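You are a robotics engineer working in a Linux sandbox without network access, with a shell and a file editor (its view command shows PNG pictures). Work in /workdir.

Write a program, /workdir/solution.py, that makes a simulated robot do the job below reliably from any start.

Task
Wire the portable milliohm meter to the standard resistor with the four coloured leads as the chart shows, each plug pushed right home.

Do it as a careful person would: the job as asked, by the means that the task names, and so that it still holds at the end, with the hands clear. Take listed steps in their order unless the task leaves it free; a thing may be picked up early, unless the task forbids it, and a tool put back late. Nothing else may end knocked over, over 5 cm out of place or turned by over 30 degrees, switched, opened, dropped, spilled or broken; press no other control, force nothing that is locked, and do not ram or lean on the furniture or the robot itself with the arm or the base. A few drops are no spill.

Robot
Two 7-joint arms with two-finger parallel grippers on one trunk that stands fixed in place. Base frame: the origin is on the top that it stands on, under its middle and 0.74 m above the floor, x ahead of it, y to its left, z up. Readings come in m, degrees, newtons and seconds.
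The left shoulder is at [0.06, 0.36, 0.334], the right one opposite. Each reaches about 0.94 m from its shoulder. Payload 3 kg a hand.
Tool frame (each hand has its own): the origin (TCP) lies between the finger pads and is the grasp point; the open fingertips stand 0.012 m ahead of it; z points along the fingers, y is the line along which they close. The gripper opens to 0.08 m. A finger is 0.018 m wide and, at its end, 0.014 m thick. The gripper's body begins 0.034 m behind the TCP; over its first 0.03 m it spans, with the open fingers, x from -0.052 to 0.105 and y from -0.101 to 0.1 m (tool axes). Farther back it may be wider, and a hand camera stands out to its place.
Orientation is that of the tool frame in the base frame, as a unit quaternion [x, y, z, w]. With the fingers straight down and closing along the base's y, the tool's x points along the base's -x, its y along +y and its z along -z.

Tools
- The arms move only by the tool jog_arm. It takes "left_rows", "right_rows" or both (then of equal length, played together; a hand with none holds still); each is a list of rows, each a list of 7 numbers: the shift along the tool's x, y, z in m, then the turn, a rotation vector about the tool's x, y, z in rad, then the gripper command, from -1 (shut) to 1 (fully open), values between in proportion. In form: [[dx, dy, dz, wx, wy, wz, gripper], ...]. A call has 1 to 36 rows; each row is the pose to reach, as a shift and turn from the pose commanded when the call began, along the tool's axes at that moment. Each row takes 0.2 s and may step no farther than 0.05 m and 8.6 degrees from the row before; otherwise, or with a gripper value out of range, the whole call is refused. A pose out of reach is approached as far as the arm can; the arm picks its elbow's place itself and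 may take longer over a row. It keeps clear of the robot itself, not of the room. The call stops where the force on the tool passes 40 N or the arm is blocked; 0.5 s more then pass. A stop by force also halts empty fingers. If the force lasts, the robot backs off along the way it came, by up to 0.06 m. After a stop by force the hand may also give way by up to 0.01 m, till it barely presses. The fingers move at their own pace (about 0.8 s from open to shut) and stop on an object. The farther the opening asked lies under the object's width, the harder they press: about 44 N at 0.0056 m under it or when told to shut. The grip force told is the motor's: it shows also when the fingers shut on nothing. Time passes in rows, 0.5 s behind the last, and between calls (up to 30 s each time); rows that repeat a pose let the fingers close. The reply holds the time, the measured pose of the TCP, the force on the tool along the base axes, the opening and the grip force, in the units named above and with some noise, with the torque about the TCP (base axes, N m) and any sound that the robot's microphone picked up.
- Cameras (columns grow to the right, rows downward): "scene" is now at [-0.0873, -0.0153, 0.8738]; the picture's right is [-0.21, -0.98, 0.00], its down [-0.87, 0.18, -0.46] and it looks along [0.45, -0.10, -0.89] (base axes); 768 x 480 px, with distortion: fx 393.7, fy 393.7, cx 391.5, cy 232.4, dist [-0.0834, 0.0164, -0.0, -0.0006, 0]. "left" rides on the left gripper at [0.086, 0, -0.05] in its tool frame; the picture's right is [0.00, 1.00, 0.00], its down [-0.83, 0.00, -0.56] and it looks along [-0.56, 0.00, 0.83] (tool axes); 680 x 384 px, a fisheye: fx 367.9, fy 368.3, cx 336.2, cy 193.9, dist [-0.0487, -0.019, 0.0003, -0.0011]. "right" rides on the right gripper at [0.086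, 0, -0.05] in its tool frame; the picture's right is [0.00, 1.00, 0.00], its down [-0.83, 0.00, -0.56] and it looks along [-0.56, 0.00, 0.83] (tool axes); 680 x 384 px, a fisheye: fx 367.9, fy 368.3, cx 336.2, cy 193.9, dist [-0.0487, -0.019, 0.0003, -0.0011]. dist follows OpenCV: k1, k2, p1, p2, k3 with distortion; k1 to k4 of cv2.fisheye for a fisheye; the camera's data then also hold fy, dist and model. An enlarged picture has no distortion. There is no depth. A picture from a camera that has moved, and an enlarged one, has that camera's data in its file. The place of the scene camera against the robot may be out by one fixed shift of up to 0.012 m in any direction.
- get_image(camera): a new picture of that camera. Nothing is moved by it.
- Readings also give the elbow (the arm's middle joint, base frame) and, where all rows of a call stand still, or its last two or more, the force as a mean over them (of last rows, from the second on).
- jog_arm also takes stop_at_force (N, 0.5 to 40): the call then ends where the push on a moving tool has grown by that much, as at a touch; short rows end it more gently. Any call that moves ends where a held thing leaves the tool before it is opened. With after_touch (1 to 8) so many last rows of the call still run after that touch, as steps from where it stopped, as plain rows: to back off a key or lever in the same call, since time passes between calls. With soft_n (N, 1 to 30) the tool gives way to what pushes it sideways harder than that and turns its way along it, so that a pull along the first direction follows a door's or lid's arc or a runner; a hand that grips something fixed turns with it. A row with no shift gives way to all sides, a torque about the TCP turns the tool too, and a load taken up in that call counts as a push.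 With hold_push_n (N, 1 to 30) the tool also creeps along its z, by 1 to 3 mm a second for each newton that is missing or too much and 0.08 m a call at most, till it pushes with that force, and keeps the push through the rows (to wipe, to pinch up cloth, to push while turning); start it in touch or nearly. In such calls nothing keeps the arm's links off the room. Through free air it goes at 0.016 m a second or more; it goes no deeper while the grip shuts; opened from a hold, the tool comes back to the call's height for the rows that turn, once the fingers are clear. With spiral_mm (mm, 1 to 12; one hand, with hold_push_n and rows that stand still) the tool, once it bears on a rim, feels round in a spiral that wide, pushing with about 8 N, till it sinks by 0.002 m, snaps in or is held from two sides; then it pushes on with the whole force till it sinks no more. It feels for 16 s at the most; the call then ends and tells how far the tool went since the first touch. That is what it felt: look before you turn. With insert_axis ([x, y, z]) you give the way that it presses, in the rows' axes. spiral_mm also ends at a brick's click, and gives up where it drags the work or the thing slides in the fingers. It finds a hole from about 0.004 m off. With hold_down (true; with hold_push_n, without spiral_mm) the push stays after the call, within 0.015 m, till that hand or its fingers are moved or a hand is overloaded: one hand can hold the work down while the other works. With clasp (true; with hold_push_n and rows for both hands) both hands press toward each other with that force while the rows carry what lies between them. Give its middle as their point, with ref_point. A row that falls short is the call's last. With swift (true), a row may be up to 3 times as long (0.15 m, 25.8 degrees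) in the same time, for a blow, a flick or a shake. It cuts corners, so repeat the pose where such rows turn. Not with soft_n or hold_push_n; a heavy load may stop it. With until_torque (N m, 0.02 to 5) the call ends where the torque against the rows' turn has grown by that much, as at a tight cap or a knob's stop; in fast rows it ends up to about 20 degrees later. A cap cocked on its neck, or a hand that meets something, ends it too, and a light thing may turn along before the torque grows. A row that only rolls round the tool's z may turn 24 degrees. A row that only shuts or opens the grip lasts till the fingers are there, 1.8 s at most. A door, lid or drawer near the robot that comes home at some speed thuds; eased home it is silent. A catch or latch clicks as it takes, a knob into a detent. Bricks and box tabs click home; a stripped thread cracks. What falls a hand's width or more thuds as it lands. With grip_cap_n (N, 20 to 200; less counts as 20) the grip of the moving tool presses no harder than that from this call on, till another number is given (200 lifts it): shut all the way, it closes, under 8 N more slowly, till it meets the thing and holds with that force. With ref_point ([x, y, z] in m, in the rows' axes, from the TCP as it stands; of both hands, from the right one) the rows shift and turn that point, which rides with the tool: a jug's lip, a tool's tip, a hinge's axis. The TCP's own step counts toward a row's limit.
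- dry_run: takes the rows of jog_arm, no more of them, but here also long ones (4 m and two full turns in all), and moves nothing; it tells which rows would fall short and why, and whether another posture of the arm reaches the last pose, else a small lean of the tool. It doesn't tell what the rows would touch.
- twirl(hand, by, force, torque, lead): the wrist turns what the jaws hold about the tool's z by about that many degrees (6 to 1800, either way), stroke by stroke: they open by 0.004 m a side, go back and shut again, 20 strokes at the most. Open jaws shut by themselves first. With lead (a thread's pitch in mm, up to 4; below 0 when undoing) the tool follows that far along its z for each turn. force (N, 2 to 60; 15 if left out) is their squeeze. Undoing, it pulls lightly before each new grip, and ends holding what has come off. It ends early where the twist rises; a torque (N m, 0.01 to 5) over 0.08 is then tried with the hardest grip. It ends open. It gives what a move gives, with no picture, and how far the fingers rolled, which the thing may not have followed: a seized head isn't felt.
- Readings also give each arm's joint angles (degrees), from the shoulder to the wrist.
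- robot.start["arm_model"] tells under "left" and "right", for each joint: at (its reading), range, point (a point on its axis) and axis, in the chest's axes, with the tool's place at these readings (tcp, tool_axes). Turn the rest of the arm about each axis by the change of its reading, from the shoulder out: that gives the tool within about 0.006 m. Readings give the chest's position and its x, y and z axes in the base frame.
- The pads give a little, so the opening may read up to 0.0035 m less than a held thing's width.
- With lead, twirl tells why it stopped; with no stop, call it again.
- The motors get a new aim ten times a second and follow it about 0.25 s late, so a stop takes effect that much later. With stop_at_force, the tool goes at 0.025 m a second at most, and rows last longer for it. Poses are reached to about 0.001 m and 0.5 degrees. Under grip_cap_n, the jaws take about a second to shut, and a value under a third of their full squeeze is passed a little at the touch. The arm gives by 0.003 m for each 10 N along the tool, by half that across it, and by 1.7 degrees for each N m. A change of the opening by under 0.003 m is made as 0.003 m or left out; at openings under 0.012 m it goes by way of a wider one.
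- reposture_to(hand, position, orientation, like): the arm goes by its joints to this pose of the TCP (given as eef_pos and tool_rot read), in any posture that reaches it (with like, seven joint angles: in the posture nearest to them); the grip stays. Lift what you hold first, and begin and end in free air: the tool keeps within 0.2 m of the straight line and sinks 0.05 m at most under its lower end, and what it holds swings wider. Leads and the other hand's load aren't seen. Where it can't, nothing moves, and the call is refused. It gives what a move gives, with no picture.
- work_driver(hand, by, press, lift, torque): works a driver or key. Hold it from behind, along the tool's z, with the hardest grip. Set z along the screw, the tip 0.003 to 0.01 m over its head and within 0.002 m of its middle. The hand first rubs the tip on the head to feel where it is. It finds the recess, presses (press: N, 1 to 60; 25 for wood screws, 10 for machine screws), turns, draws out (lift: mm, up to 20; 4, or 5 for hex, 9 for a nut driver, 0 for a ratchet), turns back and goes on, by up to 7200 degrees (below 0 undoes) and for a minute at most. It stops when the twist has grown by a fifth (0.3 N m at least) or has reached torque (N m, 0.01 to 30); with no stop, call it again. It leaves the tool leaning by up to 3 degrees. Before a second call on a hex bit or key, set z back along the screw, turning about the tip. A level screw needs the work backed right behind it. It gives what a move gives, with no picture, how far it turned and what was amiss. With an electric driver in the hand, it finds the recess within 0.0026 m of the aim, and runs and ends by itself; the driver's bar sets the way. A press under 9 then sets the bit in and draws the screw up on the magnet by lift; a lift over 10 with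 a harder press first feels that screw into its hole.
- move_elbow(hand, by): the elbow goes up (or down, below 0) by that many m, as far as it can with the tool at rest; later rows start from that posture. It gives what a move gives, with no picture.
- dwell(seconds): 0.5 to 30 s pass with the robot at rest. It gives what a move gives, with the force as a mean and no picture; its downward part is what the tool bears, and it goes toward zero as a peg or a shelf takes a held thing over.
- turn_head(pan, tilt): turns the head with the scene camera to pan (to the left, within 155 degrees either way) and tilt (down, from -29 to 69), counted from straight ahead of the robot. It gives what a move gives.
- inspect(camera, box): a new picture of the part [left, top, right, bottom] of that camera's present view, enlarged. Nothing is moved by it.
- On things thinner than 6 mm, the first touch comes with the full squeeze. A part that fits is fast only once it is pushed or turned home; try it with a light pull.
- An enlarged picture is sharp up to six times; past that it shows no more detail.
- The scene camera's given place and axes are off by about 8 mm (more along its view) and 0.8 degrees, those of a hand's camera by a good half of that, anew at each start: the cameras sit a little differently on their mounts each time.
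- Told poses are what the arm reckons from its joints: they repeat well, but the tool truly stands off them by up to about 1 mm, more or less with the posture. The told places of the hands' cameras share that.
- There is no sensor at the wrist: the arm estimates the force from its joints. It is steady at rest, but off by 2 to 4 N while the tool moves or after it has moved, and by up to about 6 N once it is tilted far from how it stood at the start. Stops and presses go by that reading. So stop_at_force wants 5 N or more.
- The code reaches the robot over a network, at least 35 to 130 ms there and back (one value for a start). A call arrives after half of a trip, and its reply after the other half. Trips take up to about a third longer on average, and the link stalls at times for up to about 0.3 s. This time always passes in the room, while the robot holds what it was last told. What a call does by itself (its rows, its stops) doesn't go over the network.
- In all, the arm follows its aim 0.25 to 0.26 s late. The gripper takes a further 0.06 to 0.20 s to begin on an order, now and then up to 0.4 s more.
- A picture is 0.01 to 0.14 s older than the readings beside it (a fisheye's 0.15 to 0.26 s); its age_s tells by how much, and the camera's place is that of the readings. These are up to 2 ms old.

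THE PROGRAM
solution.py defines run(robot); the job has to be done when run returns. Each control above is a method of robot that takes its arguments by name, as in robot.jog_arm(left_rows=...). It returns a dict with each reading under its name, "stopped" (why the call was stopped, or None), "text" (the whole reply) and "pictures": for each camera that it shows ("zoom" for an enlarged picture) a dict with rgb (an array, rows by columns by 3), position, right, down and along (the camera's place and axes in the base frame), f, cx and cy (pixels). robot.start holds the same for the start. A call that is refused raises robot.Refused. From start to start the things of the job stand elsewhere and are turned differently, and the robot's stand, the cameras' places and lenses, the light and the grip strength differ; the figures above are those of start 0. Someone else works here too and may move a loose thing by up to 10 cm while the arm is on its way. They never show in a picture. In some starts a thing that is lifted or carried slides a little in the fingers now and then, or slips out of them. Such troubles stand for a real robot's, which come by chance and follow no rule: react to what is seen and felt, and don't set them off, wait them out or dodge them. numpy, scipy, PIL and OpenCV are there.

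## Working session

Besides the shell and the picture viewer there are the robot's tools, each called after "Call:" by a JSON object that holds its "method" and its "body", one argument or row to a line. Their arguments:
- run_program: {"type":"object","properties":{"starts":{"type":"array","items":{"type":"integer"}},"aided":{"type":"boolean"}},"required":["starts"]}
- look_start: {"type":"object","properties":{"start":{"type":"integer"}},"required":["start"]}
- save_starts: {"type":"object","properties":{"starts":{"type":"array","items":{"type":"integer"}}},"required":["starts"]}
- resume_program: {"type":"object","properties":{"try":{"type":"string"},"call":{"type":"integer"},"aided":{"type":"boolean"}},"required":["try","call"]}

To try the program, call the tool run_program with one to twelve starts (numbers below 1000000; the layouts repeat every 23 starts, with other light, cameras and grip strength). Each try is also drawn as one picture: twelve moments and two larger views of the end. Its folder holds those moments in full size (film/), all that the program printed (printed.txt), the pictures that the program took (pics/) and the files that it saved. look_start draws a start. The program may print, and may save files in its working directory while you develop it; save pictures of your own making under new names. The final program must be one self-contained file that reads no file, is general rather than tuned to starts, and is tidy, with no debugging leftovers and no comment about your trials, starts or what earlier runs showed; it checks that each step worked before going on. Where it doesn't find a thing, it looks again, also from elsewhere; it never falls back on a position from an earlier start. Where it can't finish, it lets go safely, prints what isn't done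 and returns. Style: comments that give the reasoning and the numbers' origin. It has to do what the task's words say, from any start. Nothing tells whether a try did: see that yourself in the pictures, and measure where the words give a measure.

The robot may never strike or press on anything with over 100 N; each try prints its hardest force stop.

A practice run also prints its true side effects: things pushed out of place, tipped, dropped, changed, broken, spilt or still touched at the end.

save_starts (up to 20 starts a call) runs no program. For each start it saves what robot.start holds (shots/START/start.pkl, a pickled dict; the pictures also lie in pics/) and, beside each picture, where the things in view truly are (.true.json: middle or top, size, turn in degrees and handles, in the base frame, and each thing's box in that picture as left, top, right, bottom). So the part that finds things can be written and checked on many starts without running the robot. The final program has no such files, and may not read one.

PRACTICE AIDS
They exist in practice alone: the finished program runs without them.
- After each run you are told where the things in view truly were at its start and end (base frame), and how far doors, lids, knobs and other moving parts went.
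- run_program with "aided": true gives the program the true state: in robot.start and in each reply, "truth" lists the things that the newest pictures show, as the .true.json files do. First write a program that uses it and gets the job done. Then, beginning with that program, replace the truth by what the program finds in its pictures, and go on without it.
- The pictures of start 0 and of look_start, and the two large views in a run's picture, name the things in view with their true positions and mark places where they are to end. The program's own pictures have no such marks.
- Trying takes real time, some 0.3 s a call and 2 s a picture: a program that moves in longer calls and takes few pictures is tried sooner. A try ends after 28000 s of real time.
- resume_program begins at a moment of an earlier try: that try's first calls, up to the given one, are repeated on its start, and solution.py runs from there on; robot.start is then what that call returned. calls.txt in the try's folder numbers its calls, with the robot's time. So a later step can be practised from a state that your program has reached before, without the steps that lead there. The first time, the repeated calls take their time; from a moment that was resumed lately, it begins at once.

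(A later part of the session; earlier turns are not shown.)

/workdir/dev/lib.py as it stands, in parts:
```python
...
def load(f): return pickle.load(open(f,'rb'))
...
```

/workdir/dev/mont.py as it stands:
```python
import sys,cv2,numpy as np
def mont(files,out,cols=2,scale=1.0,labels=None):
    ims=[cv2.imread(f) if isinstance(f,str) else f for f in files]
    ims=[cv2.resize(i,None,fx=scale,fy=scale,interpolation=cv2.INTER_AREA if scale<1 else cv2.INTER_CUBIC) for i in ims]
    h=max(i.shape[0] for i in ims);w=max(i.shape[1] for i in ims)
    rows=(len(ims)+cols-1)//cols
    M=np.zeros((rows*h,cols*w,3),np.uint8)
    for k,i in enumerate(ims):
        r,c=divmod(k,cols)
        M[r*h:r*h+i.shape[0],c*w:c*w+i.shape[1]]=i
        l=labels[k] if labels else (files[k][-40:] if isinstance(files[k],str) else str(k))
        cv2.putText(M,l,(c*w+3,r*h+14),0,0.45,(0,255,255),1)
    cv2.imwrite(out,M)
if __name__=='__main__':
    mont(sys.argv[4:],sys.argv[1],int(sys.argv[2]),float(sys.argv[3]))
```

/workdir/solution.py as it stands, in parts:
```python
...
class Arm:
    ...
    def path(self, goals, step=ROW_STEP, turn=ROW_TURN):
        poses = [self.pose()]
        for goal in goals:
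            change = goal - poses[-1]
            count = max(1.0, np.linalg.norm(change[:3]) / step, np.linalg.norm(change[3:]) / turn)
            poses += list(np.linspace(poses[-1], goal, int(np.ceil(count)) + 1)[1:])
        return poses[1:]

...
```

Call:
{"method": "run_program", "body": {
  "starts": [1024,1025,1026,1027,1028,1029,1030,1054,1032,1033,1034,1036]
}}

```text
start 1024: the program ran to its end; ended at 939 s after 599 calls; force stops 0; side effects: none; picture: runs/047_start1024/film.png
truly, at the start (base frame, m): yellow test lead middle [0.518, 0.535, 0.003]; yellow banana plug middle [0.37, 0.488, 0.006], turned -65.0 degrees; yellow banana plug middle [0.387, 0.452, 0.006], turned -65.0 degrees; red test lead middle [0.335, 0.287, 0.003]; red banana plug middle [0.205, 0.371, 0.006], turned -115.0 degrees; red banana plug middle [0.187, 0.335, 0.006], turned -115.0 degrees; black test lead middle [0.328, -0.474, 0.003]; black banana plug middle [0.174, -0.456, 0.006], turned -89.0 degrees; black banana plug middle [0.175, -0.496, 0.006], turned -89.0 degrees; green test lead middle [0.315, -0.589, 0.003]; green banana plug middle [0.171, -0.532, 0.006], turned -104.0 degrees; green banana plug middle [0.162, -0.571, 0.006], turned -104.0 degrees; wiring chart middle [0.639, 0.0, 0.133], turned -90.0 degrees; notebook middle [0.635, 0.405, 0.007], turned 2.0 degrees
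truly, at the end (base frame, m): yellow test lead middle [0.293, 0.007, 0.088]; yellow banana plug middle [0.289, -0.12, 0.075], turned -1.0 degrees; yellow banana plug middle [0.282, 0.072, 0.075], turned 89.0 degrees; red test lead middle [0.247, -0.022, 0.116]; red banana plug middle [0.282, 0.117, 0.075], turned 91.0 degrees; red banana plug middle [0.347, -0.12, 0.075], turned -90.0 degrees; black test lead middle [0.318, -0.122, 0.09]; black banana plug middle [0.347, -0.2, 0.075], turned 91.0 degrees; black banana plug middle [0.282, -0.018, 0.075], turned -180.0 degrees; green test lead middle [0.262, -0.081, 0.106]; green banana plug middle [0.289, -0.2, 0.075], turned 90.0 degrees; green banana plug middle [0.282, 0.027, 0.075], turned 92.0 degrees
Setback: the green plug has turned too far in the fingers

start 1025: the program ran to its end; ended at 937 s after 586 calls; force stops 0; side effects: none; picture: runs/047_start1025/film.png
truly, at the start (base frame, m): yellow test lead middle [0.324, 0.391, 0.003]; yellow banana plug middle [0.168, 0.401, 0.006], turned -117.0 degrees; red test lead middle [0.45, 0.352, 0.003]; red banana plug middle [0.315, 0.364, 0.006], turned -112.0 degrees; red banana plug middle [0.3, 0.326, 0.006], turned -112.0 degrees; black test lead middle [0.492, -0.541, 0.003]; black banana plug middle [0.372, -0.436, 0.006], turned -125.0 degrees; black banana plug middle [0.357, -0.474, 0.006], turned -120.0 degrees; green test lead middle [0.463, -0.565, 0.004]; green banana plug middle [0.315, -0.516, 0.006], turned -102.0 degrees; green banana plug middle [0.308, -0.555, 0.006], turned -102.0 degrees; wiring chart middle [0.642, 0.058, 0.133], turned -89.0 degrees; portable milliohm meter middle [0.317, 0.05,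 0.04], turned -90.0 degrees; notebook middle [0.635, 0.405, 0.007], turned 2.0 degrees; standard resistor middle [0.317, -0.16, 0.04], turned -90.0 degrees; four-wire kit board middle [0.372, -0.04, 0.006], turned -90.0 degrees
truly, at the end (base frame, m): yellow test lead middle [0.214, -0.023, 0.089]; yellow banana plug middle [0.283, 0.072, 0.075], turned 92.0 degrees; yellow banana plug middle [0.289, -0.12, 0.075], turned -92.0 degrees; red test lead middle [0.257, -0.02, 0.125]; red banana plug middle [0.347, -0.12, 0.075], turned -90.0 degrees; red banana plug middle [0.283, 0.117, 0.075], turned 90.0 degrees; black test lead middle [0.253, -0.109, 0.09]; black banana plug middle [0.347, -0.2, 0.075], turned 89.0 degrees; black banana plug middle [0.283, -0.017, 0.075], turned -89.0 degrees; green test lead middle [0.222, -0.088, 0.088]; green banana plug middle [0.283, 0.027, 0.075], turned 94.0 degrees; green banana plug middle [0.289, -0.2, 0.075], turned 85.0 degrees

start 1026: the program ran to its end; ended at 1179 s after 749 calls; force stops 0; side effects: none; picture: runs/047_start1026/film.png
truly, at the start (base frame, m): yellow test lead middle [0.491, 0.455, 0.003]; yellow banana plug middle [0.372, 0.468, 0.006], turned -75.0 degrees; yellow banana plug middle [0.383, 0.43, 0.006], turned -75.0 degrees; red test lead middle [0.326, 0.352, 0.003]; red banana plug middle [0.172, 0.368, 0.006], turned -88.0 degrees; red banana plug middle [0.173, 0.328, 0.006], turned -88.0 degrees; black test lead middle [0.493, -0.408, 0.003]; black banana plug middle [0.338, -0.425, 0.006], turned -76.0 degrees; black banana plug middle [0.348, -0.464, 0.006], turned -76.0 degrees; green test lead middle [0.364, -0.351, 0.003]; green banana plug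 middle [0.231, -0.431, 0.006], turned -52.0 degrees; green banana plug middle [0.256, -0.462, 0.006], turned -52.0 degrees; wiring chart middle [0.639, 0.0, 0.133], turned -90.0 degrees; standard resistor middle [0.317, -0.16, 0.04], turned -90.0 degrees; notebook middle [0.635, 0.405, 0.007], turned 2.0 degrees; four-wire kit board middle [0.372, -0.04, 0.006], turned -90.0 degrees
truly, at the end (base frame, m): yellow test lead middle [0.244, 0.006, 0.113]; yellow banana plug middle [0.289, -0.12, 0.075], turned 85.0 degrees; yellow banana plug middle [0.282, 0.072, 0.075], turned 95.0 degrees; red test lead middle [0.261, -0.02, 0.122]; red banana plug middle [0.347, -0.12, 0.075], turned -90.0 degrees; red banana plug middle [0.282, 0.117, 0.075], turned 90.0 degrees; black test lead middle [0.275, -0.111, 0.124]; black banana plug middle [0.347, -0.2, 0.075], turned 90.0 degrees; black banana plug middle [0.282, -0.018, 0.075], turned 0.0 degrees; green test lead middle [0.233, -0.08, 0.082]; green banana plug middle [0.289, -0.2, 0.075], turned 82.0 degrees; green banana plug middle [0.282, 0.027, 0.075], turned -85.0 degrees
Setback: the black plug has turned too far in the fingers

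start 1027: the program ran to its end; ended at 902 s after 621 calls; force stops 0; side effects: none; picture: runs/047_start1027/film.png
truly, at the start (base frame, m): yellow test lead middle [0.433, 0.459, 0.003]; yellow banana plug middle [0.278, 0.468, 0.006], turned -86.0 degrees; yellow banana plug middle [0.281, 0.428, 0.006], turned -86.0 degrees; red test lead middle [0.329, 0.341, 0.003]; red banana plug middle [0.175, 0.321, 0.006], turned -75.0 degrees; red banana plug middle [0.185, 0.283, 0.006], turned -75.0 degrees; black test lead middle [0.367, -0.593, 0.003]; black banana plug middle [0.256, -0.488, 0.006], turned -128.0 degrees; black banana plug middle [0.229, -0.52, 0.006], turned -122.0 degrees; green test lead middle [0.344, -0.663, 0.003]; green banana plug middle [0.205, -0.592, 0.006], turned -112.0 degrees; green banana plug middle [0.194, -0.63, 0.006], turned -106.0 degrees; standard resistor middle [0.317, -0.21, 0.04], turned -90.0 degrees; wiring chart middle [0.645, -0.026, 0.133], turned -90.0 degrees; four-wire kit board middle [0.372, -0.09, 0.006], turned -90.0 degrees; notebook middle [0.635, 0.355, 0.007], turned 2.0 degrees
truly, at the end (base frame, m): yellow test lead middle [0.222, -0.083, 0.081]; yellow banana plug middle [0.289, -0.17, 0.075], turned -3.0 degrees; yellow banana plug middle [0.282, 0.022, 0.075], turned 96.0 degrees; red test lead middle [0.247, -0.073, 0.123]; red banana plug middle [0.282, 0.067, 0.075], turned 92.0 degrees; red banana plug middle [0.347, -0.17, 0.075], turned -91.0 degrees; black test lead middle [0.249, -0.161, 0.091]; black banana plug middle [0.347, -0.25, 0.075], turned 87.0 degrees; black banana plug middle [0.282, -0.068, 0.075], turned -178.0 degrees; green test lead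 middle [0.235, -0.134, 0.081]; green banana plug middle [0.289, -0.25, 0.075], turned 85.0 degrees; green banana plug middle [0.282, -0.023, 0.075], turned -85.0 degrees

start 1028: the program ran to its end; ended at 873 s after 561 calls; force stops 1, the hardest at 40 N; side effects: none; picture: runs/047_start1028/film.png
truly, at the start (base frame, m): yellow test lead middle [0.301, 0.308, 0.003]; yellow banana plug middle [0.154, 0.257, 0.006], turned -63.0 degrees; yellow banana plug middle [0.173, 0.221, 0.006], turned -63.0 degrees; red test lead middle [0.489, 0.257, 0.003]; red banana plug middle [0.376, 0.275, 0.006], turned -98.0 degrees; red banana plug middle [0.37, 0.235, 0.006], turned -98.0 degrees; black test lead middle [0.273, -0.601, 0.003]; black banana plug middle [0.139, -0.53, 0.006], turned -118.0 degrees; black banana plug middle [0.12, -0.565, 0.006], turned -118.0 degrees; green test lead middle [0.372, -0.681, 0.003]; green banana plug middle [0.226, -0.629, 0.006], turned -102.0 degrees; green banana plug middle [0.218, -0.668, 0.006], turned -102.0 degrees; wiring chart middle [0.639, -0.1, 0.133], turned -90.0 degrees; notebook middle [0.635, 0.305, 0.007], turned 2.0 degrees; portable milliohm meter middle [0.317, -0.05, 0.04], turned -90.0 degrees; four-wire kit board middle [0.372, -0.14, 0.006], turned -90.0 degrees
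truly, at the end (base frame, m): yellow test lead middle [0.228, -0.135, 0.083]; yellow banana plug middle [0.29, -0.22, 0.075], turned -92.0 degrees; yellow banana plug middle [0.282, -0.028, 0.075], turned 94.0 degrees; red test lead middle [0.251, -0.094, 0.094]; red banana plug middle [0.348, -0.22, 0.075], turned 91.0 degrees; red banana plug middle [0.282, 0.017, 0.075], turned 90.0 degrees; black test lead middle [0.238, -0.207, 0.079]; black banana plug middle [0.348, -0.3, 0.075], turned 88.0 degrees; black banana plug middle [0.282, -0.118, 0.075], turned -180.0 degrees; green test lead middle [0.211, -0.185, 0.079]; green banana plug middle [0.29, -0.3, 0.075], turned 87.0 degrees; green banana plug middle [0.282, -0.073, 0.075], turned -179.0 degrees

start 1029: the program ran to its end; ended at 880 s after 567 calls; force stops 0; side effects: none; picture: runs/047_start1029/film.png
truly, at the start (base frame, m): yellow test lead middle [0.446, 0.401, 0.003]; yellow banana plug middle [0.326, 0.5, 0.006], turned -122.0 degrees; yellow banana plug middle [0.305, 0.466, 0.006], turned -122.0 degrees; red test lead middle [0.366, 0.349, 0.003]; red banana plug middle [0.227, 0.417, 0.006], turned -109.0 degrees; red banana plug middle [0.214, 0.38, 0.006], turned -109.0 degrees; black test lead middle [0.358, -0.407, 0.003]; black banana plug middle [0.203, -0.414, 0.006], turned -80.0 degrees; black banana plug middle [0.21, -0.454, 0.006], turned -80.0 degrees; green test lead middle [0.503, -0.495, 0.003]; green banana plug middle [0.365, -0.564, 0.006], turned -56.0 degrees; green banana plug middle [0.387, -0.597, 0.006], turned -56.0 degrees; wiring chart middle [0.639, 0.0, 0.133], turned -90.0 degrees; standard resistor middle [0.317, -0.16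, 0.04], turned -90.0 degrees; portable milliohm meter middle [0.317, 0.05, 0.04], turned -90.0 degrees; four-wire kit board middle [0.372, -0.04, 0.006], turned -90.0 degrees
truly, at the end (base frame, m): yellow test lead middle [0.217, -0.031, 0.08]; yellow banana plug middle [0.282, 0.072, 0.075], turned 93.0 degrees; yellow banana plug middle [0.289, -0.12, 0.075], turned 178.0 degrees; red test lead middle [0.251, -0.02, 0.13]; red banana plug middle [0.347, -0.12, 0.075], turned -90.0 degrees; red banana plug middle [0.282, 0.117, 0.075], turned 91.0 degrees; black test lead middle [0.259, -0.096, 0.111]; black banana plug middle [0.347, -0.2, 0.075], turned 88.0 degrees; black banana plug middle [0.282, -0.018, 0.075], turned -89.0 degrees; green test lead middle [0.226, -0.087, 0.084]; green banana plug middle [0.282, 0.027, 0.075], turned 93.0 degrees; green banana plug middle [0.289, -0.2, 0.075], turned 85.0 degrees
truly, parts that move: tumble drum turns from 0 (shut) to 360 (open) degrees: 0 at the start, 0 to 0 on the way, 0 at the end

start 1030: the program ran to its end; ended at 950 s after 613 calls; force stops 0; side effects: none; picture: runs/047_start1030/film.png
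truly, at the start (base frame, m): yellow test lead middle [0.379, 0.437, 0.003]; yellow banana plug middle [0.249, 0.508, 0.006], turned -125.0 degrees; yellow banana plug middle [0.227, 0.475, 0.006], turned -125.0 degrees; red test lead middle [0.483, 0.347, 0.003]; red banana plug middle [0.361, 0.378, 0.006], turned -110.0 degrees; red banana plug middle [0.347, 0.341, 0.006], turned -110.0 degrees; black test lead middle [0.473, -0.43, 0.003]; black banana plug middle [0.319, -0.447, 0.006], turned -76.0 degrees; black banana plug middle [0.329, -0.486, 0.006], turned -76.0 degrees; green test lead middle [0.504, -0.52, 0.003]; green banana plug middle [0.349, -0.53, 0.006], turned -79.0 degrees; green banana plug middle [0.357, -0.569, 0.006], turned -79.0 degrees; wiring chart middle [0.642, 0.005, 0.133], turned -91.0 degrees; standard resistor middle [0.317, -0.16, 0.04], turned -90.0 degrees; notebook middle [0.635, 0.405, 0.007], turned 2.0 degrees; four-wire kit board middle [0.372, -0.04, 0.006], turned -90.0 degrees
truly, at the end (base frame, m): yellow test lead middle [0.226, -0.036, 0.082]; yellow banana plug middle [0.29, -0.12, 0.075], turned -2.0 degrees; yellow banana plug middle [0.283, 0.072, 0.075], turned 93.0 degrees; red test lead middle [0.266, -0.006, 0.116]; red banana plug middle [0.283, 0.117, 0.075], turned 91.0 degrees; red banana plug middle [0.348, -0.12, 0.075], turned -90.0 degrees; black test lead middle [0.255, -0.111, 0.09]; black banana plug middle [0.283, -0.018, 0.075], turned 92.0 degrees; black banana plug middle [0.348, -0.2, 0.075], turned -91.0 degrees; green test lead middle [0.226, -0.085, 0.086]; green banana plug middle [0.283, 0.027, 0.075], turned 4.0 degrees; green banana plug middle [0.29, -0.2, 0.075], turned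 85.0 degrees
Setback: the green plug has turned too far in the fingers

start 1054: the program ran to its end; ended at 929 s after 585 calls; force stops 0; side effects: none; picture: runs/047_start1054/film.png
truly, at the start (base frame, m): yellow test lead middle [0.235, 0.134, 0.003]; yellow banana plug middle [0.111, 0.227, 0.006], turned -119.0 degrees; yellow banana plug middle [0.091, 0.192, 0.006], turned -119.0 degrees; red test lead middle [0.42, 0.209, 0.003]; red banana plug middle [0.312, 0.252, 0.006], turned -129.0 degrees; red banana plug middle [0.287, 0.221, 0.006], turned -128.0 degrees; black test lead middle [0.24, -0.647, 0.003]; black banana plug middle [0.107, -0.592, 0.006], turned -123.0 degrees; black banana plug middle [0.085, -0.626, 0.006], turned -123.0 degrees; green test lead middle [0.35, -0.762, 0.003]; green banana plug middle [0.227, -0.669, 0.006], turned -120.0 degrees; green banana plug middle [0.207, -0.704, 0.006], turned -120.0 degrees; wiring chart middle [0.589, -0.15, 0.133], turned -90.0 degrees; portable milliohm meter middle [0.267, -0.1, 0.04], turned -90.0 degrees
truly, at the end (base frame, m): yellow test lead middle [0.167, -0.176, 0.083]; yellow banana plug middle [0.232, -0.078, 0.075], turned 94.0 degrees; yellow banana plug middle [0.239, -0.27, 0.075], turned 87.0 degrees; red test lead middle [0.244, -0.139, 0.096]; red banana plug middle [0.232, -0.033, 0.075], turned 89.0 degrees; red banana plug middle [0.297, -0.271, 0.075], turned -90.0 degrees; black test lead middle [0.276, -0.262, 0.112]; black banana plug middle [0.297, -0.35, 0.075], turned 91.0 degrees; black banana plug middle [0.232, -0.168, 0.075], turned 91.0 degrees; green test lead middle [0.256, -0.264, 0.088]; green banana plug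 middle [0.239, -0.35, 0.075], turned 94.0 degrees; green banana plug middle [0.232, -0.123, 0.075], turned -176.0 degrees
truly, parts that move: tumble drum turns from 0 (shut) to 360 (open) degrees: 0 at the start, 0 to 0 on the way, 0 at the end

start 1032: the program ran to its end; ended at 832 s after 522 calls; force stops 0; side effects: none; picture: runs/047_start1032/film.png
truly, at the start (base frame, m): yellow test lead middle [0.448, 0.573, 0.0]; yellow banana plug middle [0.304, 0.514, 0.006], turned -60.0 degrees; yellow banana plug middle [0.324, 0.48, 0.006], turned -60.0 degrees; red test lead middle [0.386, 0.317, 0.003]; red banana plug middle [0.254, 0.398, 0.006], turned -114.0 degrees; red banana plug middle [0.237, 0.361, 0.006], turned -114.0 degrees; black test lead middle [0.458, -0.444, 0.003]; black banana plug middle [0.308, -0.408, 0.006], turned -96.0 degrees; black banana plug middle [0.304, -0.448, 0.006], turned -96.0 degrees; green test lead middle [0.355, -0.485, 0.003]; green banana plug middle [0.199, -0.471, 0.006], turned -77.0 degrees; green banana plug middle [0.208, -0.51, 0.006], turned -77.0 degrees; standard resistor middle [0.317, -0.16, 0.04], turned -90.0 degrees; wiring chart middle [0.639, 0.0, 0.133], turned -90.0 degrees; portable milliohm meter middle [0.317, 0.05, 0.04], turned -90.0 degrees; four-wire kit board middle [0.372, -0.04, 0.006], turned -90.0 degrees
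truly, at the end (base frame, m): yellow test lead middle [0.228, -0.036, 0.082]; yellow banana plug middle [0.29, -0.12, 0.075], turned -91.0 degrees; yellow banana plug middle [0.283, 0.072, 0.075], turned 94.0 degrees; red test lead middle [0.299, 0.026, 0.099]; red banana plug middle [0.348, -0.12, 0.075], turned 90.0 degrees; red banana plug middle [0.283, 0.117, 0.075], turned 90.0 degrees; black test lead middle [0.244, -0.113, 0.096]; black banana plug middle [0.283, -0.018, 0.075], turned 1.0 degrees; black banana plug middle [0.348, -0.2, 0.075], turned 88.0 degrees; green test lead middle [0.233, -0.083, 0.081]; green banana plug middle [0.29, -0.2, 0.075], turned 86.0 degrees; green banana plug middle [0.283, 0.027, 0.075], turned -90.0 degrees

start 1033: the program ran to its end; ended at 945 s after 603 calls; force stops 0; side effects: none; picture: runs/047_start1033/film.png
truly, at the start (base frame, m): yellow test lead middle [0.251, 0.188, 0.003]; yellow banana plug middle [0.106, 0.241, 0.006], turned -103.0 degrees; yellow banana plug middle [0.097, 0.202, 0.006], turned -103.0 degrees; red test lead middle [0.328, 0.291, 0.003]; red banana plug middle [0.184, 0.234, 0.007], turned -61.0 degrees; red banana plug middle [0.202, 0.199, 0.006], turned -61.0 degrees; black test lead middle [0.346, -0.614, 0.003]; black banana plug middle [0.204, -0.547, 0.006], turned -104.0 degrees; black banana plug middle [0.195, -0.588, 0.006], turned -106.0 degrees; green test lead middle [0.219, -0.59, 0.003]; green banana plug middle [0.068, -0.629, 0.006], turned -68.0 degrees; green banana plug middle [0.084, -0.666, 0.006], turned -68.0 degrees; wiring chart middle [0.589, -0.15, 0.133], turned -90.0 degrees; four-wire kit board middle [0.322, -0.19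, 0.006], turned -90.0 degrees; portable milliohm meter middle [0.267, -0.1, 0.04], turned -90.0 degrees; standard resistor middle [0.267, -0.31, 0.04], turned -90.0 degrees
truly, at the end (base frame, m): yellow test lead middle [0.178, -0.185, 0.083]; yellow banana plug middle [0.239, -0.27, 0.075], turned -93.0 degrees; yellow banana plug middle [0.232, -0.078, 0.075], turned 94.0 degrees; red test lead middle [0.21, -0.171, 0.113]; red banana plug middle [0.297, -0.27, 0.075], turned -90.0 degrees; red banana plug middle [0.232, -0.033, 0.075], turned 91.0 degrees; black test lead middle [0.295, -0.291, 0.091]; black banana plug middle [0.232, -0.168, 0.075], turned 3.0 degrees; black banana plug middle [0.297, -0.35, 0.075], turned 92.0 degrees; green test lead middle [0.172, -0.239, 0.084]; green banana plug middle [0.232, -0.123, 0.075], turned 93.0 degrees; green banana plug middle [0.239, -0.35, 0.075], turned 86.0 degrees
truly, parts that move: tumble drum turns from 0 (shut) to 360 (open) degrees: 0 at the start, 0 to 0 on the way, 0 at the end

start 1034: the program ran to its end; ended at 992 s after 644 calls; force stops 0; side effects: none; picture: runs/047_start1034/film.png
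truly, at the start (base frame, m): yellow test lead middle [0.46, 0.485, 0.004]; yellow banana plug middle [0.314, 0.495, 0.006], turned -86.0 degrees; yellow banana plug middle [0.317, 0.455, 0.006], turned -86.0 degrees; red test lead middle [0.398, 0.409, 0.003]; red banana plug middle [0.246, 0.379, 0.006], turned -72.0 degrees; red banana plug middle [0.258, 0.341, 0.006], turned -72.0 degrees; black test lead middle [0.494, -0.444, 0.003]; black banana plug middle [0.338, -0.417, 0.006], turned -91.0 degrees; black banana plug middle [0.343, -0.457, 0.006], turned -91.0 degrees; green test lead middle [0.536, -0.498, 0.003]; green banana plug middle [0.383, -0.513, 0.006], turned -77.0 degrees; green banana plug middle [0.39, -0.552, 0.006], turned -77.0 degrees; wiring chart middle [0.639, 0.0, 0.133], turned -90.0 degrees; standard resistor middle [0.317, -0.16, 0.04], turned -90.0 degrees; tumble drum middle [0.95, -0.371, 0.231], turned to 0.0 degrees (shut 0.0, open 360.0); four-wire kit board middle [0.372, -0.04, 0.006], turned -90.0 degrees
truly, at the end (base frame, m): yellow test lead middle [0.271, -0.022, 0.091]; yellow banana plug middle [0.283, 0.073, 0.075], turned 88.0 degrees; yellow banana plug middle [0.29, -0.12, 0.075], turned -91.0 degrees; red test lead middle [0.267, -0.021, 0.111]; red banana plug middle [0.348, -0.12, 0.075], turned -90.0 degrees; red banana plug middle [0.283, 0.117, 0.075], turned 92.0 degrees; black test lead middle [0.251, -0.109, 0.081]; black banana plug middle [0.347, -0.2, 0.075], turned -92.0 degrees; black banana plug middle [0.283, -0.017, 0.075], turned 91.0 degrees; green test lead middle [0.272, -0.096, 0.085]; green banana plug middle [0.289, -0.2, 0.075], turned 93.0 degrees; green banana plug middle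 [0.283, 0.028, 0.075], turned 93.0 degrees
truly, parts that move: tumble drum turns from 0 (shut) to 360 (open) degrees: 0 at the start, 0 to 0 on the way, 0 at the end
Setback: the right arm stopped in row 4 (right hand): the held thing left the tool; the commanded pose is now the measured one

start 1036: the program ran to its end; ended at 1038 s after 663 calls; force stops 0; side effects: none; picture: runs/047_start1036/film.png
truly, at the start (base frame, m): yellow test lead middle [0.439, 0.466, 0.009]; yellow banana plug middle [0.286, 0.465, 0.006], turned -83.0 degrees; yellow banana plug middle [0.291, 0.426, 0.006], turned -83.0 degrees; red test lead middle [0.399, 0.436, 0.003]; red banana plug middle [0.262, 0.364, 0.006], turned -55.0 degrees; red banana plug middle [0.285, 0.332, 0.006], turned -55.0 degrees; black test lead middle [0.314, -0.483, 0.003]; black banana plug middle [0.172, -0.421, 0.006], turned -106.0 degrees; black banana plug middle [0.161, -0.459, 0.006], turned -106.0 degrees; green test lead middle [0.391, -0.608, 0.003]; green banana plug middle [0.252, -0.539, 0.006], turned -109.0 degrees; green banana plug middle [0.239, -0.577, 0.006], turned -109.0 degrees; wiring chart middle [0.592, -0.003, 0.133], turned -89.0 degrees; standard resistor middle [0.267, -0.16, 0.04], turned -90.0 degrees; notebook middle [0.585, 0.405, 0.007], turned 2.0 degrees; four-wire kit board middle [0.322, -0.04, 0.006], turned -90.0 degrees
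truly, at the end (base frame, m): yellow test lead middle [0.167, -0.023, 0.092]; yellow banana plug middle [0.232, 0.072, 0.075], turned 94.0 degrees; yellow banana plug middle [0.239, -0.12, 0.075], turned 88.0 degrees; red test lead middle [0.196, -0.02, 0.125]; red banana plug middle [0.232, 0.117, 0.075], turned 90.0 degrees; red banana plug middle [0.297, -0.12, 0.075], turned -90.0 degrees; black test lead middle [0.207, -0.107, 0.089]; black banana plug middle [0.297, -0.2, 0.075], turned 88.0 degrees; black banana plug middle [0.232, -0.017, 0.075], turned -89.0 degrees; green test lead middle [0.182, -0.082, 0.082]; green banana plug middle [0.239, -0.2, 0.075], turned 82.0 degrees; green banana plug middle [0.232, 0.027, 0.075], turned -87.0 degrees
truly, parts that move: tumble drum turns from 0 (shut) to 360 (open) degrees: 0 at the start, 0 to 0 on the way, 0 at the end
```

Call:
{"method": "run_program", "body": {
  "starts": [1035,1037,1038,1039,1040,1041,1042,1043,1044,1045,1046]
}}

```text
start 1035: the program ran to its end; ended at 876 s after 563 calls; force stops 1, the hardest at 40 N; side effects: none; picture: runs/048_start1035/film.png
truly, at the start (base frame, m): yellow test lead middle [0.48, 0.479, 0.003]; yellow banana plug middle [0.392, 0.461, 0.006], turned -111.0 degrees; yellow banana plug middle [0.378, 0.423, 0.006], turned -111.0 degrees; red test lead middle [0.447, 0.361, 0.003]; red banana plug middle [0.299, 0.368, 0.006], turned -96.0 degrees; red banana plug middle [0.295, 0.328, 0.006], turned -96.0 degrees; black test lead middle [0.298, -0.448, 0.003]; black banana plug middle [0.143, -0.44, 0.006], turned -86.0 degrees; black banana plug middle [0.146, -0.48, 0.006], turned -86.0 degrees; green test lead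 middle [0.267, -0.596, 0.003]; green banana plug middle [0.131, -0.523, 0.006], turned -111.0 degrees; green banana plug middle [0.116, -0.56, 0.006], turned -111.0 degrees; wiring chart middle [0.639, 0.0, 0.133], turned -90.0 degrees; portable milliohm meter middle [0.317, 0.05, 0.04], turned -90.0 degrees
truly, at the end (base frame, m): yellow test lead middle [0.245, -0.025, 0.098]; yellow banana plug middle [0.289, -0.12, 0.075], turned -90.0 degrees; yellow banana plug middle [0.282, 0.073, 0.075], turned 92.0 degrees; red test lead middle [0.25, -0.016, 0.12]; red banana plug middle [0.282, 0.118, 0.075], turned 90.0 degrees; red banana plug middle [0.347, -0.12, 0.075], turned -90.0 degrees; black test lead middle [0.246, -0.11, 0.092]; black banana plug middle [0.282, -0.017, 0.075], turned 1.0 degrees; black banana plug middle [0.347, -0.2, 0.075], turned 89.0 degrees; green test lead middle [0.233, -0.081, 0.08]; green banana plug middle [0.289, -0.2, 0.075], turned 85.0 degrees; green banana plug middle [0.282, 0.028, 0.075], turned -87.0 degrees
Setback: the fingers did not close on the green lead alone

start 1037: the program ran to its end; ended at 906 s after 585 calls; force stops 0; side effects: none; picture: runs/048_start1037/film.png
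truly, at the start (base frame, m): yellow test lead middle [0.308, 0.474, 0.003]; yellow banana plug middle [0.185, 0.383, 0.006], turned -61.0 degrees; red test lead middle [0.403, 0.435, 0.003]; red banana plug middle [0.248, 0.429, 0.006], turned -80.0 degrees; red banana plug middle [0.255, 0.389, 0.006], turned -80.0 degrees; black test lead middle [0.307, -0.356, 0.003]; green test lead middle [0.469, -0.553, 0.003]; green banana plug middle [0.317, -0.522, 0.006], turned -94.0 degrees; green banana plug middle [0.315, -0.562, 0.006], turned -94.0 degrees; notebook middle [0.635, 0.405, 0.007], turned 2.0 degrees; wiring chart middle [0.639, 0.0, 0.133], turned -90.0 degrees; tumble drum middle [0.95, -0.371, 0.231], turned to 0.0 degrees (shut 0.0, open 360.0); standard resistor middle [0.317, -0.16, 0.04], turned -90.0 degrees
truly, at the end (base frame, m): yellow test lead middle [0.22, -0.034, 0.089]; yellow banana plug middle [0.282, 0.072, 0.075], turned 94.0 degrees; yellow banana plug middle [0.289, -0.12, 0.075], turned -92.0 degrees; red test lead middle [0.248, -0.022, 0.125]; red banana plug middle [0.282, 0.117, 0.075], turned 90.0 degrees; red banana plug middle [0.348, -0.12, 0.075], turned -91.0 degrees; black test lead middle [0.245, -0.109, 0.095]; black banana plug middle [0.282, -0.018, 0.075], turned 92.0 degrees; black banana plug middle [0.347, -0.2, 0.075], turned 88.0 degrees; green test lead middle [0.236, -0.083, 0.083]; green banana plug middle [0.289, -0.2, 0.075], turned 84.0 degrees; green banana plug middle [0.282, 0.027, 0.075], turned -86.0 degrees
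truly, parts that move: tumble drum turns from 0 (shut) to 360 (open) degrees: 0 at the start, 0 to 0 on the way, 0 at the end

start 1038: the program ran to its end; ended at 937 s after 581 calls; force stops 0; side effects: none; picture: runs/048_start1038/film.png
truly, at the start (base frame, m): yellow test lead middle [0.453, 0.578, -0.002]; yellow banana plug middle [0.312, 0.514, 0.006], turned -58.0 degrees; yellow banana plug middle [0.334, 0.48, 0.006], turned -58.0 degrees; red test lead middle [0.43, 0.37, 0.003]; red banana plug middle [0.276, 0.389, 0.006], turned -90.0 degrees; red banana plug middle [0.276, 0.349, 0.006], turned -90.0 degrees; black test lead middle [0.333, -0.477, 0.003]; black banana plug middle [0.185, -0.43, 0.006], turned -100.0 degrees; green test lead middle [0.457, -0.553, 0.003]; green banana plug middle [0.303, -0.544, 0.006], turned -86.0 degrees; green banana plug middle [0.306, -0.584, 0.006], turned -86.0 degrees; standard resistor middle [0.317, -0.16, 0.04], turned -90.0 degrees; wiring chart middle [0.639, 0.0, 0.133], turned -90.0 degrees; four-wire kit board middle [0.372, -0.04, 0.006], turned -90.0 degrees; portable milliohm meter middle [0.317, 0.05, 0.04], turned -90.0 degrees; notebook middle [0.635, 0.405, 0.007], turned 2.0 degrees
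truly, at the end (base frame, m): yellow test lead middle [0.233, -0.044, 0.097]; yellow banana plug middle [0.289, -0.12, 0.075], turned -93.0 degrees; yellow banana plug middle [0.282, 0.072, 0.075], turned 94.0 degrees; red test lead middle [0.248, -0.022, 0.11]; red banana plug middle [0.282, 0.117, 0.075], turned 90.0 degrees; red banana plug middle [0.347, -0.12, 0.075], turned -90.0 degrees; black test lead middle [0.236, -0.122, 0.083]; black banana plug middle [0.347, -0.2, 0.075], turned 91.0 degrees; black banana plug middle [0.282, -0.018, 0.075], turned -179.0 degrees; green test lead middle [0.231, -0.083, 0.069]; green banana plug middle [0.282, 0.027, 0.075], turned 4.0 degrees; green banana plug middle [0.289, -0.2, 0.075], turned 84.0 degrees
Setback: the fingers did not close on the yellow lead alone

start 1039: the program ran to its end; ended at 912 s after 572 calls; force stops 0; side effects: none; picture: runs/048_start1039/film.png
truly, at the start (base frame, m): yellow test lead middle [0.292, 0.245, 0.003]; yellow banana plug middle [0.141, 0.274, 0.006], turned -93.0 degrees; yellow banana plug middle [0.139, 0.234, 0.006], turned -93.0 degrees; red test lead middle [0.395, 0.311, 0.003]; red banana plug middle [0.24, 0.303, 0.006], turned -79.0 degrees; red banana plug middle [0.247, 0.264, 0.006], turned -79.0 degrees; black test lead middle [0.355, -0.609, 0.003]; black banana plug middle [0.228, -0.52, 0.006], turned -114.0 degrees; black banana plug middle [0.211, -0.555, 0.006], turned -116.0 degrees; green test lead middle [0.439, -0.593, 0.004]; green banana plug middle [0.283, -0.621, 0.006], turned -71.0 degrees; green banana plug middle [0.303, -0.657, 0.006], turned -80.0 degrees; wiring chart middle [0.639, -0.1, 0.133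], turned -90.0 degrees; standard resistor middle [0.317, -0.26, 0.04], turned -90.0 degrees; four-wire kit board middle [0.372, -0.14, 0.006], turned -90.0 degrees; notebook middle [0.635, 0.305, 0.007], turned 2.0 degrees
truly, at the end (base frame, m): yellow test lead middle [0.226, -0.131, 0.083]; yellow banana plug middle [0.289, -0.22, 0.075], turned -90.0 degrees; yellow banana plug middle [0.282, -0.028, 0.075], turned 93.0 degrees; red test lead middle [0.244, -0.122, 0.121]; red banana plug middle [0.282, 0.017, 0.075], turned 91.0 degrees; red banana plug middle [0.347, -0.22, 0.075], turned -180.0 degrees; black test lead middle [0.25, -0.21, 0.09]; black banana plug middle [0.347, -0.3, 0.075], turned 89.0 degrees; black banana plug middle [0.282, -0.118, 0.075], turned -179.0 degrees; green test lead middle [0.222, -0.18, 0.087]; green banana plug middle [0.282, -0.073, 0.075], turned -87.0 degrees; green banana plug middle [0.289, -0.3, 0.075], turned 86.0 degrees

start 1040: the program ran to its end; ended at 1086 s after 709 calls; force stops 0; side effects: none; picture: runs/048_start1040/film.png
truly, at the start (base frame, m): yellow test lead middle [0.235, 0.277, 0.003]; yellow banana plug middle [0.093, 0.215, 0.006], turned -59.0 degrees; yellow banana plug middle [0.114, 0.18, 0.006], turned -59.0 degrees; red test lead middle [0.41, 0.195, 0.003]; red banana plug middle [0.28, 0.254, 0.006], turned -84.0 degrees; red banana plug middle [0.284, 0.214, 0.006], turned -84.0 degrees; black test lead middle [0.331, -0.59, 0.003]; black banana plug middle [0.178, -0.561, 0.006], turned -93.0 degrees; black banana plug middle [0.176, -0.601, 0.006], turned -93.0 degrees; green test lead middle [0.41, -0.679, 0.003]; green banana plug middle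 [0.262, -0.634, 0.006], turned -99.0 degrees; green banana plug middle [0.255, -0.673, 0.006], turned -99.0 degrees; wiring chart middle [0.591, -0.157, 0.133], turned -89.0 degrees; standard resistor middle [0.267, -0.31, 0.04], turned -90.0 degrees; portable milliohm meter middle [0.267, -0.1, 0.04], turned -90.0 degrees; four-wire kit board middle [0.322, -0.19, 0.006], turned -90.0 degrees
truly, at the end (base frame, m): yellow test lead middle [0.166, -0.181, 0.082]; yellow banana plug middle [0.232, -0.078, 0.075], turned 94.0 degrees; yellow banana plug middle [0.239, -0.27, 0.075], turned 177.0 degrees; red test lead middle [0.208, -0.158, 0.129]; red banana plug middle [0.232, -0.033, 0.075], turned 91.0 degrees; red banana plug middle [0.297, -0.271, 0.075], turned 90.0 degrees; black test lead middle [0.295, -0.293, 0.092]; black banana plug middle [0.232, -0.168, 0.075], turned 2.0 degrees; black banana plug middle [0.297, -0.35, 0.075], turned 91.0 degrees; green test lead middle [0.225, -0.264, 0.092]; green banana plug middle [0.239, -0.35, 0.075], turned 91.0 degrees; green banana plug middle [0.232, -0.123, 0.075], turned -177.0 degrees
truly, parts that move: tumble drum turns from 0 (shut) to 360 (open) degrees: 0 at the start, 0 to 0 on the way, 0 at the end
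Setback: something is in the way at the red lead
Setback: something is in the way at the red lead

start 1041: the program ran to its end; ended at 865 s after 550 calls; force stops 0; side effects: none; picture: runs/048_start1041/film.png
truly, at the start (base frame, m): yellow test lead middle [0.471, 0.399, 0.003]; yellow banana plug middle [0.353, 0.441, 0.006], turned -116.0 degrees; yellow banana plug middle [0.335, 0.405, 0.006], turned -116.0 degrees; red test lead middle [0.349, 0.325, 0.003]; red banana plug middle [0.193, 0.334, 0.006], turned -67.0 degrees; red banana plug middle [0.209, 0.297, 0.006], turned -67.0 degrees; black test lead middle [0.377, -0.518, 0.003]; green test lead middle [0.536, -0.583, 0.003]; green banana plug middle [0.382, -0.57, 0.006], turned -89.0 degrees; green banana plug middle [0.384, -0.61, 0.006], turned -87.0 degrees; wiring chart middle [0.639, -0.05, 0.133], turned -90.0 degrees; portable milliohm meter middle [0.317, 0.0, 0.04], turned -90.0 degrees; tumble drum middle [0.95, -0.421, 0.231], turned to 0.0 degrees (shut 0.0, open 360.0); notebook middle [0.635, 0.355, 0.007], turned 2.0 degrees; standard resistor middle [0.317, -0.21, 0.04], turned -90.0 degrees; four-wire kit board middle [0.372, -0.09, 0.006], turned -90.0 degrees
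truly, at the end (base frame, m): yellow test lead middle [0.231, -0.075, 0.093]; yellow banana plug middle [0.282, 0.022, 0.075], turned 91.0 degrees; yellow banana plug middle [0.289, -0.17, 0.075], turned -92.0 degrees; red test lead middle [0.248, -0.069, 0.118]; red banana plug middle [0.348, -0.17, 0.075], turned 0.0 degrees; red banana plug middle [0.282, 0.067, 0.075], turned 91.0 degrees; black test lead middle [0.32, -0.16, 0.112]; black banana plug middle [0.348, -0.25, 0.075], turned 89.0 degrees; black banana plug middle [0.282, -0.068, 0.077], turned 89.0 degrees; green test lead middle [0.235, -0.126, 0.09]; green banana plug middle [0.29, -0.25, 0.075], turned 84.0 degrees; green banana plug middle [0.282, -0.023, 0.075], turned -86.0 degrees
truly, parts that move: tumble drum turns from 0 (shut) to 360 (open) degrees: 0 at the start, 0 to 0 on the way, 0 at the end

start 1042: the program ran to its end; ended at 1117 s after 690 calls; force stops 0; side effects: none; picture: runs/048_start1042/film.png
truly, at the start (base frame, m): yellow test lead middle [0.407, 0.351, 0.003]; yellow banana plug middle [0.26, 0.3, 0.006], turned -63.0 degrees; yellow banana plug middle [0.278, 0.264, 0.006], turned -63.0 degrees; red test lead middle [0.236, 0.225, 0.003]; red banana plug middle [0.081, 0.229, 0.006], turned -84.0 degrees; red banana plug middle [0.085, 0.189, 0.006], turned -84.0 degrees; black test lead middle [0.246, -0.664, 0.003]; black banana plug middle [0.14, -0.554, 0.006], turned -124.0 degrees; black banana plug middle [0.107, -0.59, 0.006], turned -117.0 degrees; green test lead middle [0.293, -0.642, 0.004]; green banana plug middle [0.143, -0.636, 0.006], turned -78.0 degrees; green banana plug middle [0.139, -0.681, 0.006],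 turned -87.0 degrees; wiring chart middle [0.589, -0.15, 0.133], turned -90.0 degrees; portable milliohm meter middle [0.267, -0.1, 0.04], turned -90.0 degrees; four-wire kit board middle [0.322, -0.19, 0.006], turned -90.0 degrees
truly, at the end (base frame, m): yellow test lead middle [0.173, -0.182, 0.076]; yellow banana plug middle [0.239, -0.27, 0.075], turned 85.0 degrees; yellow banana plug middle [0.232, -0.078, 0.075], turned 96.0 degrees; red test lead middle [0.209, -0.168, 0.097]; red banana plug middle [0.298, -0.27, 0.075], turned 0.0 degrees; red banana plug middle [0.232, -0.033, 0.075], turned 91.0 degrees; black test lead middle [0.302, -0.243, 0.085]; black banana plug middle [0.232, -0.168, 0.075], turned 1.0 degrees; black banana plug middle [0.297, -0.35, 0.075], turned -92.0 degrees; green test lead middle [0.226, -0.264, 0.092]; green banana plug middle [0.239, -0.35, 0.075], turned 92.0 degrees; green banana plug middle [0.232, -0.123, 0.075], turned -177.0 degrees
truly, parts that move: tumble drum turns from 0 (shut) to 360 (open) degrees: 0 at the start, 0 to 0 on the way, 0 at the end
Setback: the black cord would come to lie against the robot

start 1043: the program ran to its end; ended at 977 s after 602 calls; force stops 0; side effects: none; picture: runs/048_start1043/film.png
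truly, at the start (base frame, m): yellow test lead middle [0.322, 0.322, 0.003]; yellow banana plug middle [0.211, 0.43, 0.006], turned -127.0 degrees; yellow banana plug middle [0.187, 0.397, 0.006], turned -127.0 degrees; red test lead middle [0.451, 0.402, 0.003]; red banana plug middle [0.307, 0.416, 0.006], turned -96.0 degrees; red banana plug middle [0.303, 0.376, 0.006], turned -96.0 degrees; black test lead middle [0.427, -0.391, 0.003]; black banana plug middle [0.274, -0.416, 0.006], turned -73.0 degrees; black banana plug middle [0.285, -0.454, 0.006], turned -73.0 degrees; green test lead middle [0.382, -0.478, 0.003]; green banana plug middle [0.235, -0.525, 0.006], turned -65.0 degrees; green banana plug middle [0.252, -0.561, 0.006], turned -65.0 degrees; notebook middle [0.635, 0.405, 0.007], turned 2.0 degrees; wiring chart middle [0.639, -0.02, 0.133], turned -90.0 degrees; standard resistor middle [0.317, -0.16, 0.04], turned -90.0 degrees; tumble drum middle [0.95, -0.371, 0.231], turned to 0.0 degrees (shut 0.0, open 360.0)
truly, at the end (base frame, m): yellow test lead middle [0.229, -0.031, 0.095]; yellow banana plug middle [0.282, 0.072, 0.075], turned 93.0 degrees; yellow banana plug middle [0.289, -0.12, 0.075], turned -93.0 degrees; red test lead middle [0.237, -0.025, 0.101]; red banana plug middle [0.283, 0.117, 0.075], turned 90.0 degrees; red banana plug middle [0.347, -0.12, 0.075], turned 90.0 degrees; black test lead middle [0.251, -0.108, 0.089]; black banana plug middle [0.347, -0.2, 0.075], turned 88.0 degrees; black banana plug middle [0.283, -0.018, 0.075], turned -179.0 degrees; green test lead middle [0.225, -0.083, 0.08]; green banana plug middle [0.282, 0.027, 0.075], turned 5.0 degrees; green banana plug middle [0.289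, -0.2, 0.075], turned 85.0 degrees
truly, parts that move: tumble drum turns from 0 (shut) to 360 (open) degrees: 0 at the start, 0 to 0 on the way, 0 at the end
Setback: the yellow plug has turned too far in the fingers

start 1044: the program ran to its end; ended at 880 s after 571 calls; force stops 0; side effects: none; picture: runs/048_start1044/film.png
truly, at the start (base frame, m): yellow test lead middle [0.332, 0.351, 0.004]; yellow banana plug middle [0.2, 0.428, 0.006], turned -110.0 degrees; yellow banana plug middle [0.18, 0.393, 0.006], turned -113.0 degrees; red test lead middle [0.371, 0.338, 0.004]; red banana plug middle [0.216, 0.341, 0.006], turned -87.0 degrees; red banana plug middle [0.221, 0.299, 0.006], turned -85.0 degrees; black test lead middle [0.467, -0.553, 0.003]; black banana plug middle [0.328, -0.484, 0.006], turned -109.0 degrees; black banana plug middle [0.315, -0.522, 0.006], turned -109.0 degrees; green test lead middle [0.361, -0.445, 0.005]; green banana plug middle [0.216, -0.494, 0.006], turned -62.0 degrees; green banana plug middle [0.235, -0.529, 0.006], turned -62.0 degrees; wiring chart middle [0.639, -0.05, 0.133], turned -90.0 degrees; portable milliohm meter middle [0.317, 0.0, 0.04], turned -90.0 degrees; notebook middle [0.635, 0.355, 0.007], turned 2.0 degrees; four-wire kit board middle [0.372, -0.09, 0.006], turned -90.0 degrees
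truly, at the end (base frame, m): yellow test lead middle [0.219, -0.076, 0.079]; yellow banana plug middle [0.283, 0.023, 0.075], turned 94.0 degrees; yellow banana plug middle [0.29, -0.17, 0.075], turned 88.0 degrees; red test lead middle [0.248, -0.072, 0.106]; red banana plug middle [0.283, 0.068, 0.075], turned 91.0 degrees; red banana plug middle [0.348, -0.17, 0.075], turned -90.0 degrees; black test lead middle [0.326, -0.173, 0.113]; black banana plug middle [0.348, -0.25, 0.075], turned 90.0 degrees; black banana plug middle [0.283, -0.067, 0.075], turned 90.0 degrees; green test lead middle [0.236, -0.136, 0.081]; green banana plug middle [0.29, -0.25, 0.075], turned 84.0 degrees; green banana plug middle [0.283, -0.022, 0.075], turned -88.0 degrees
truly, parts that move: tumble drum turns from 0 (shut) to 360 (open) degrees: 0 at the start, 0 to 0 on the way, 0 at the end

start 1045: the program ran to its end; ended at 1011 s after 623 calls; force stops 1, the hardest at 40 N; side effects: none; picture: runs/048_start1045/film.png
truly, at the start (base frame, m): yellow test lead middle [0.4, 0.477, 0.003]; yellow banana plug middle [0.249, 0.51, 0.006], turned -82.0 degrees; yellow banana plug middle [0.254, 0.47, 0.006], turned -82.0 degrees; red test lead middle [0.42, 0.357, 0.003]; red banana plug middle [0.28, 0.358, 0.006], turned -60.0 degrees; red banana plug middle [0.3, 0.323, 0.006], turned -60.0 degrees; black test lead middle [0.339, -0.354, 0.003]; black banana plug middle [0.202, -0.427, 0.006], turned -54.0 degrees; black banana plug middle [0.226, -0.46, 0.006], turned -54.0 degrees; green test lead middle [0.264, -0.486, 0.003]; green banana plug middle [0.108, -0.485, 0.006], turned -62.0 degrees; green banana plug middle [0.127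, -0.52, 0.006], turned -62.0 degrees; wiring chart middle [0.589, 0.0, 0.133], turned -90.0 degrees; notebook middle [0.585, 0.405, 0.007], turned 2.0 degrees
truly, at the end (base frame, m): yellow test lead middle [0.171, -0.032, 0.082]; yellow banana plug middle [0.232, 0.072, 0.075], turned 93.0 degrees; yellow banana plug middle [0.239, -0.12, 0.075], turned 90.0 degrees; red test lead middle [0.222, 0.007, 0.129]; red banana plug middle [0.232, 0.117, 0.075], turned 91.0 degrees; red banana plug middle [0.297, -0.12, 0.075], turned 90.0 degrees; black test lead middle [0.193, -0.114, 0.096]; black banana plug middle [0.232, -0.018, 0.075], turned 1.0 degrees; black banana plug middle [0.297, -0.2, 0.075], turned 88.0 degrees; green test lead middle [0.178, -0.098, 0.085]; green banana plug middle [0.232, 0.027, 0.075], turned -89.0 degrees; green banana plug middle [0.239, -0.2, 0.075], turned -6.0 degrees
truly, parts that move: tumble drum turns from 0 (shut) to 360 (open) degrees: 0 at the start, 0 to 0 on the way, 0 at the end

start 1046: the program ran to its end; ended at 850 s after 532 calls; force stops 0; side effects: none; picture: runs/048_start1046/film.png
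truly, at the start (base frame, m): yellow test lead middle [0.352, 0.515, 0.003]; yellow banana plug middle [0.203, 0.472, 0.006], turned -66.0 degrees; yellow banana plug middle [0.22, 0.435, 0.006], turned -66.0 degrees; red test lead middle [0.47, 0.357, 0.003]; red banana plug middle [0.334, 0.362, 0.006], turned -85.0 degrees; red banana plug middle [0.338, 0.323, 0.006], turned -85.0 degrees; black test lead middle [0.276, -0.516, 0.003]; black banana plug middle [0.151, -0.426, 0.006], turned -117.0 degrees; black banana plug middle [0.131, -0.461, 0.006], turned -120.0 degrees; green test lead middle [0.398, -0.553, 0.003]; green banana plug middle [0.242, -0.551, 0.006], turned -85.0 degrees; green banana plug middle [0.251, -0.595, 0.006], turned -87.0 degrees; wiring chart middle [0.639, 0.0, 0.133], turned -90.0 degrees; standard resistor middle [0.317, -0.16, 0.04], turned -90.0 degrees; notebook middle [0.635, 0.405, 0.007], turned 2.0 degrees; portable milliohm meter middle [0.317, 0.05, 0.04], turned -90.0 degrees
truly, at the end (base frame, m): yellow test lead middle [0.219, -0.031, 0.078]; yellow banana plug middle [0.282, 0.072, 0.075], turned 94.0 degrees; yellow banana plug middle [0.289, -0.12, 0.075], turned -146.0 degrees; red test lead middle [0.271, 0.052, 0.107]; red banana plug middle [0.347, -0.12, 0.075], turned -90.0 degrees; red banana plug middle [0.282, 0.117, 0.075], turned 90.0 degrees; black test lead middle [0.248, -0.11, 0.092]; black banana plug middle [0.282, -0.018, 0.075], turned 0.0 degrees; black banana plug middle [0.347, -0.2, 0.075], turned -1.0 degrees; green test lead middle [0.234, -0.082, 0.082]; green banana plug middle [0.289, -0.2, 0.075], turned 84.0 degrees; green banana plug middle [0.282, 0.027, 0.075], turned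 -87.0 degrees
```

```bash
cd /workdir; cmp solution.py /tmp/solution_047.py && cmp solution.py runs/047_start1024/solution.py && echo "unchanged"; grep -c "def run" solution.py; grep -n -E "truth|open\(|pickle|imwrite" solution.py | grep -v is_open
```

```text
unchanged
1
```

```bash
cd /workdir; cmp solution.py /tmp/solution_047.py && echo unchanged; sed -n 370,440p runs/048_start1041/calls.txt | awk '{k=substr($4,1,1); if($4=="dry_run")k="D"; if($4=="dwell")k="w"; if(k=="w"){p=$2;next}; if(k=="j")printf " %.1f",$2-p; else printf " %s%s",$1,k; p=$2} END {print ""}'; python3 - <<'EOF'
import glob,json,os
run='runs/048_start1041'
js=sorted(glob.glob(run+'/pics/*_zoom.json'),key=lambda f:int(os.path.basename(f).split('_')[0]))
g=[i for i,j in enumerate(js) if abs(json.load(open(j))['position'][2]-0.1256)<0.006 and abs(json.load(open(j))['along'][2]+0.4046)<0.04]
for i in g: print(os.path.basename(js[i]),json.load(open(js[i]))['position'])
sel=[i for i in g if abs(json.load(open(js[i]))['position'][1]+0.068)<0.012]
files=[js[sel[0]-1]]+[js[i] for i in sel]+[js[-2]]
os.system('python3 dev/mont.py /tmp/m1041.png %d 0.8 '%len(files)+' '.join(f[:-5]+'.png' for f in files))
EOF
```

```text
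unchanged
 573.5 2.9 3.3 1.0 374r 1.1 0.8 378i 380i 381i 1.6 384i 0.8 1.9 2.0 1.8 1.7 0.7 1.6 0.8 0.9 395i 9.5 397r 398r 1.3 400r 402i 1.9 405i 1.9 407r 1.1 410g 1.2 413g 1.3 416g 3.4 418D 6.9 421i 1.2 1.4 1.1 1.1 4.0 4.3 428m 1.7 3.8 0.7 432r 1.4 0.7 436i 438i 439i 2.0
133_zoom.json [0.4191, -0.2505, 0.1248]
195_zoom.json [0.4122, -0.0238, 0.1257]
260_zoom.json [0.4123, 0.0228, 0.1249]
320_zoom.json [0.4196, -0.17, 0.1254]
383_zoom.json [0.4777, -0.2508, 0.1248]
441_zoom.json [0.4122, -0.068, 0.1252]
501_zoom.json [0.412, 0.0688, 0.1245]
589_zoom.json [0.4787, -0.169, 0.1267]
```

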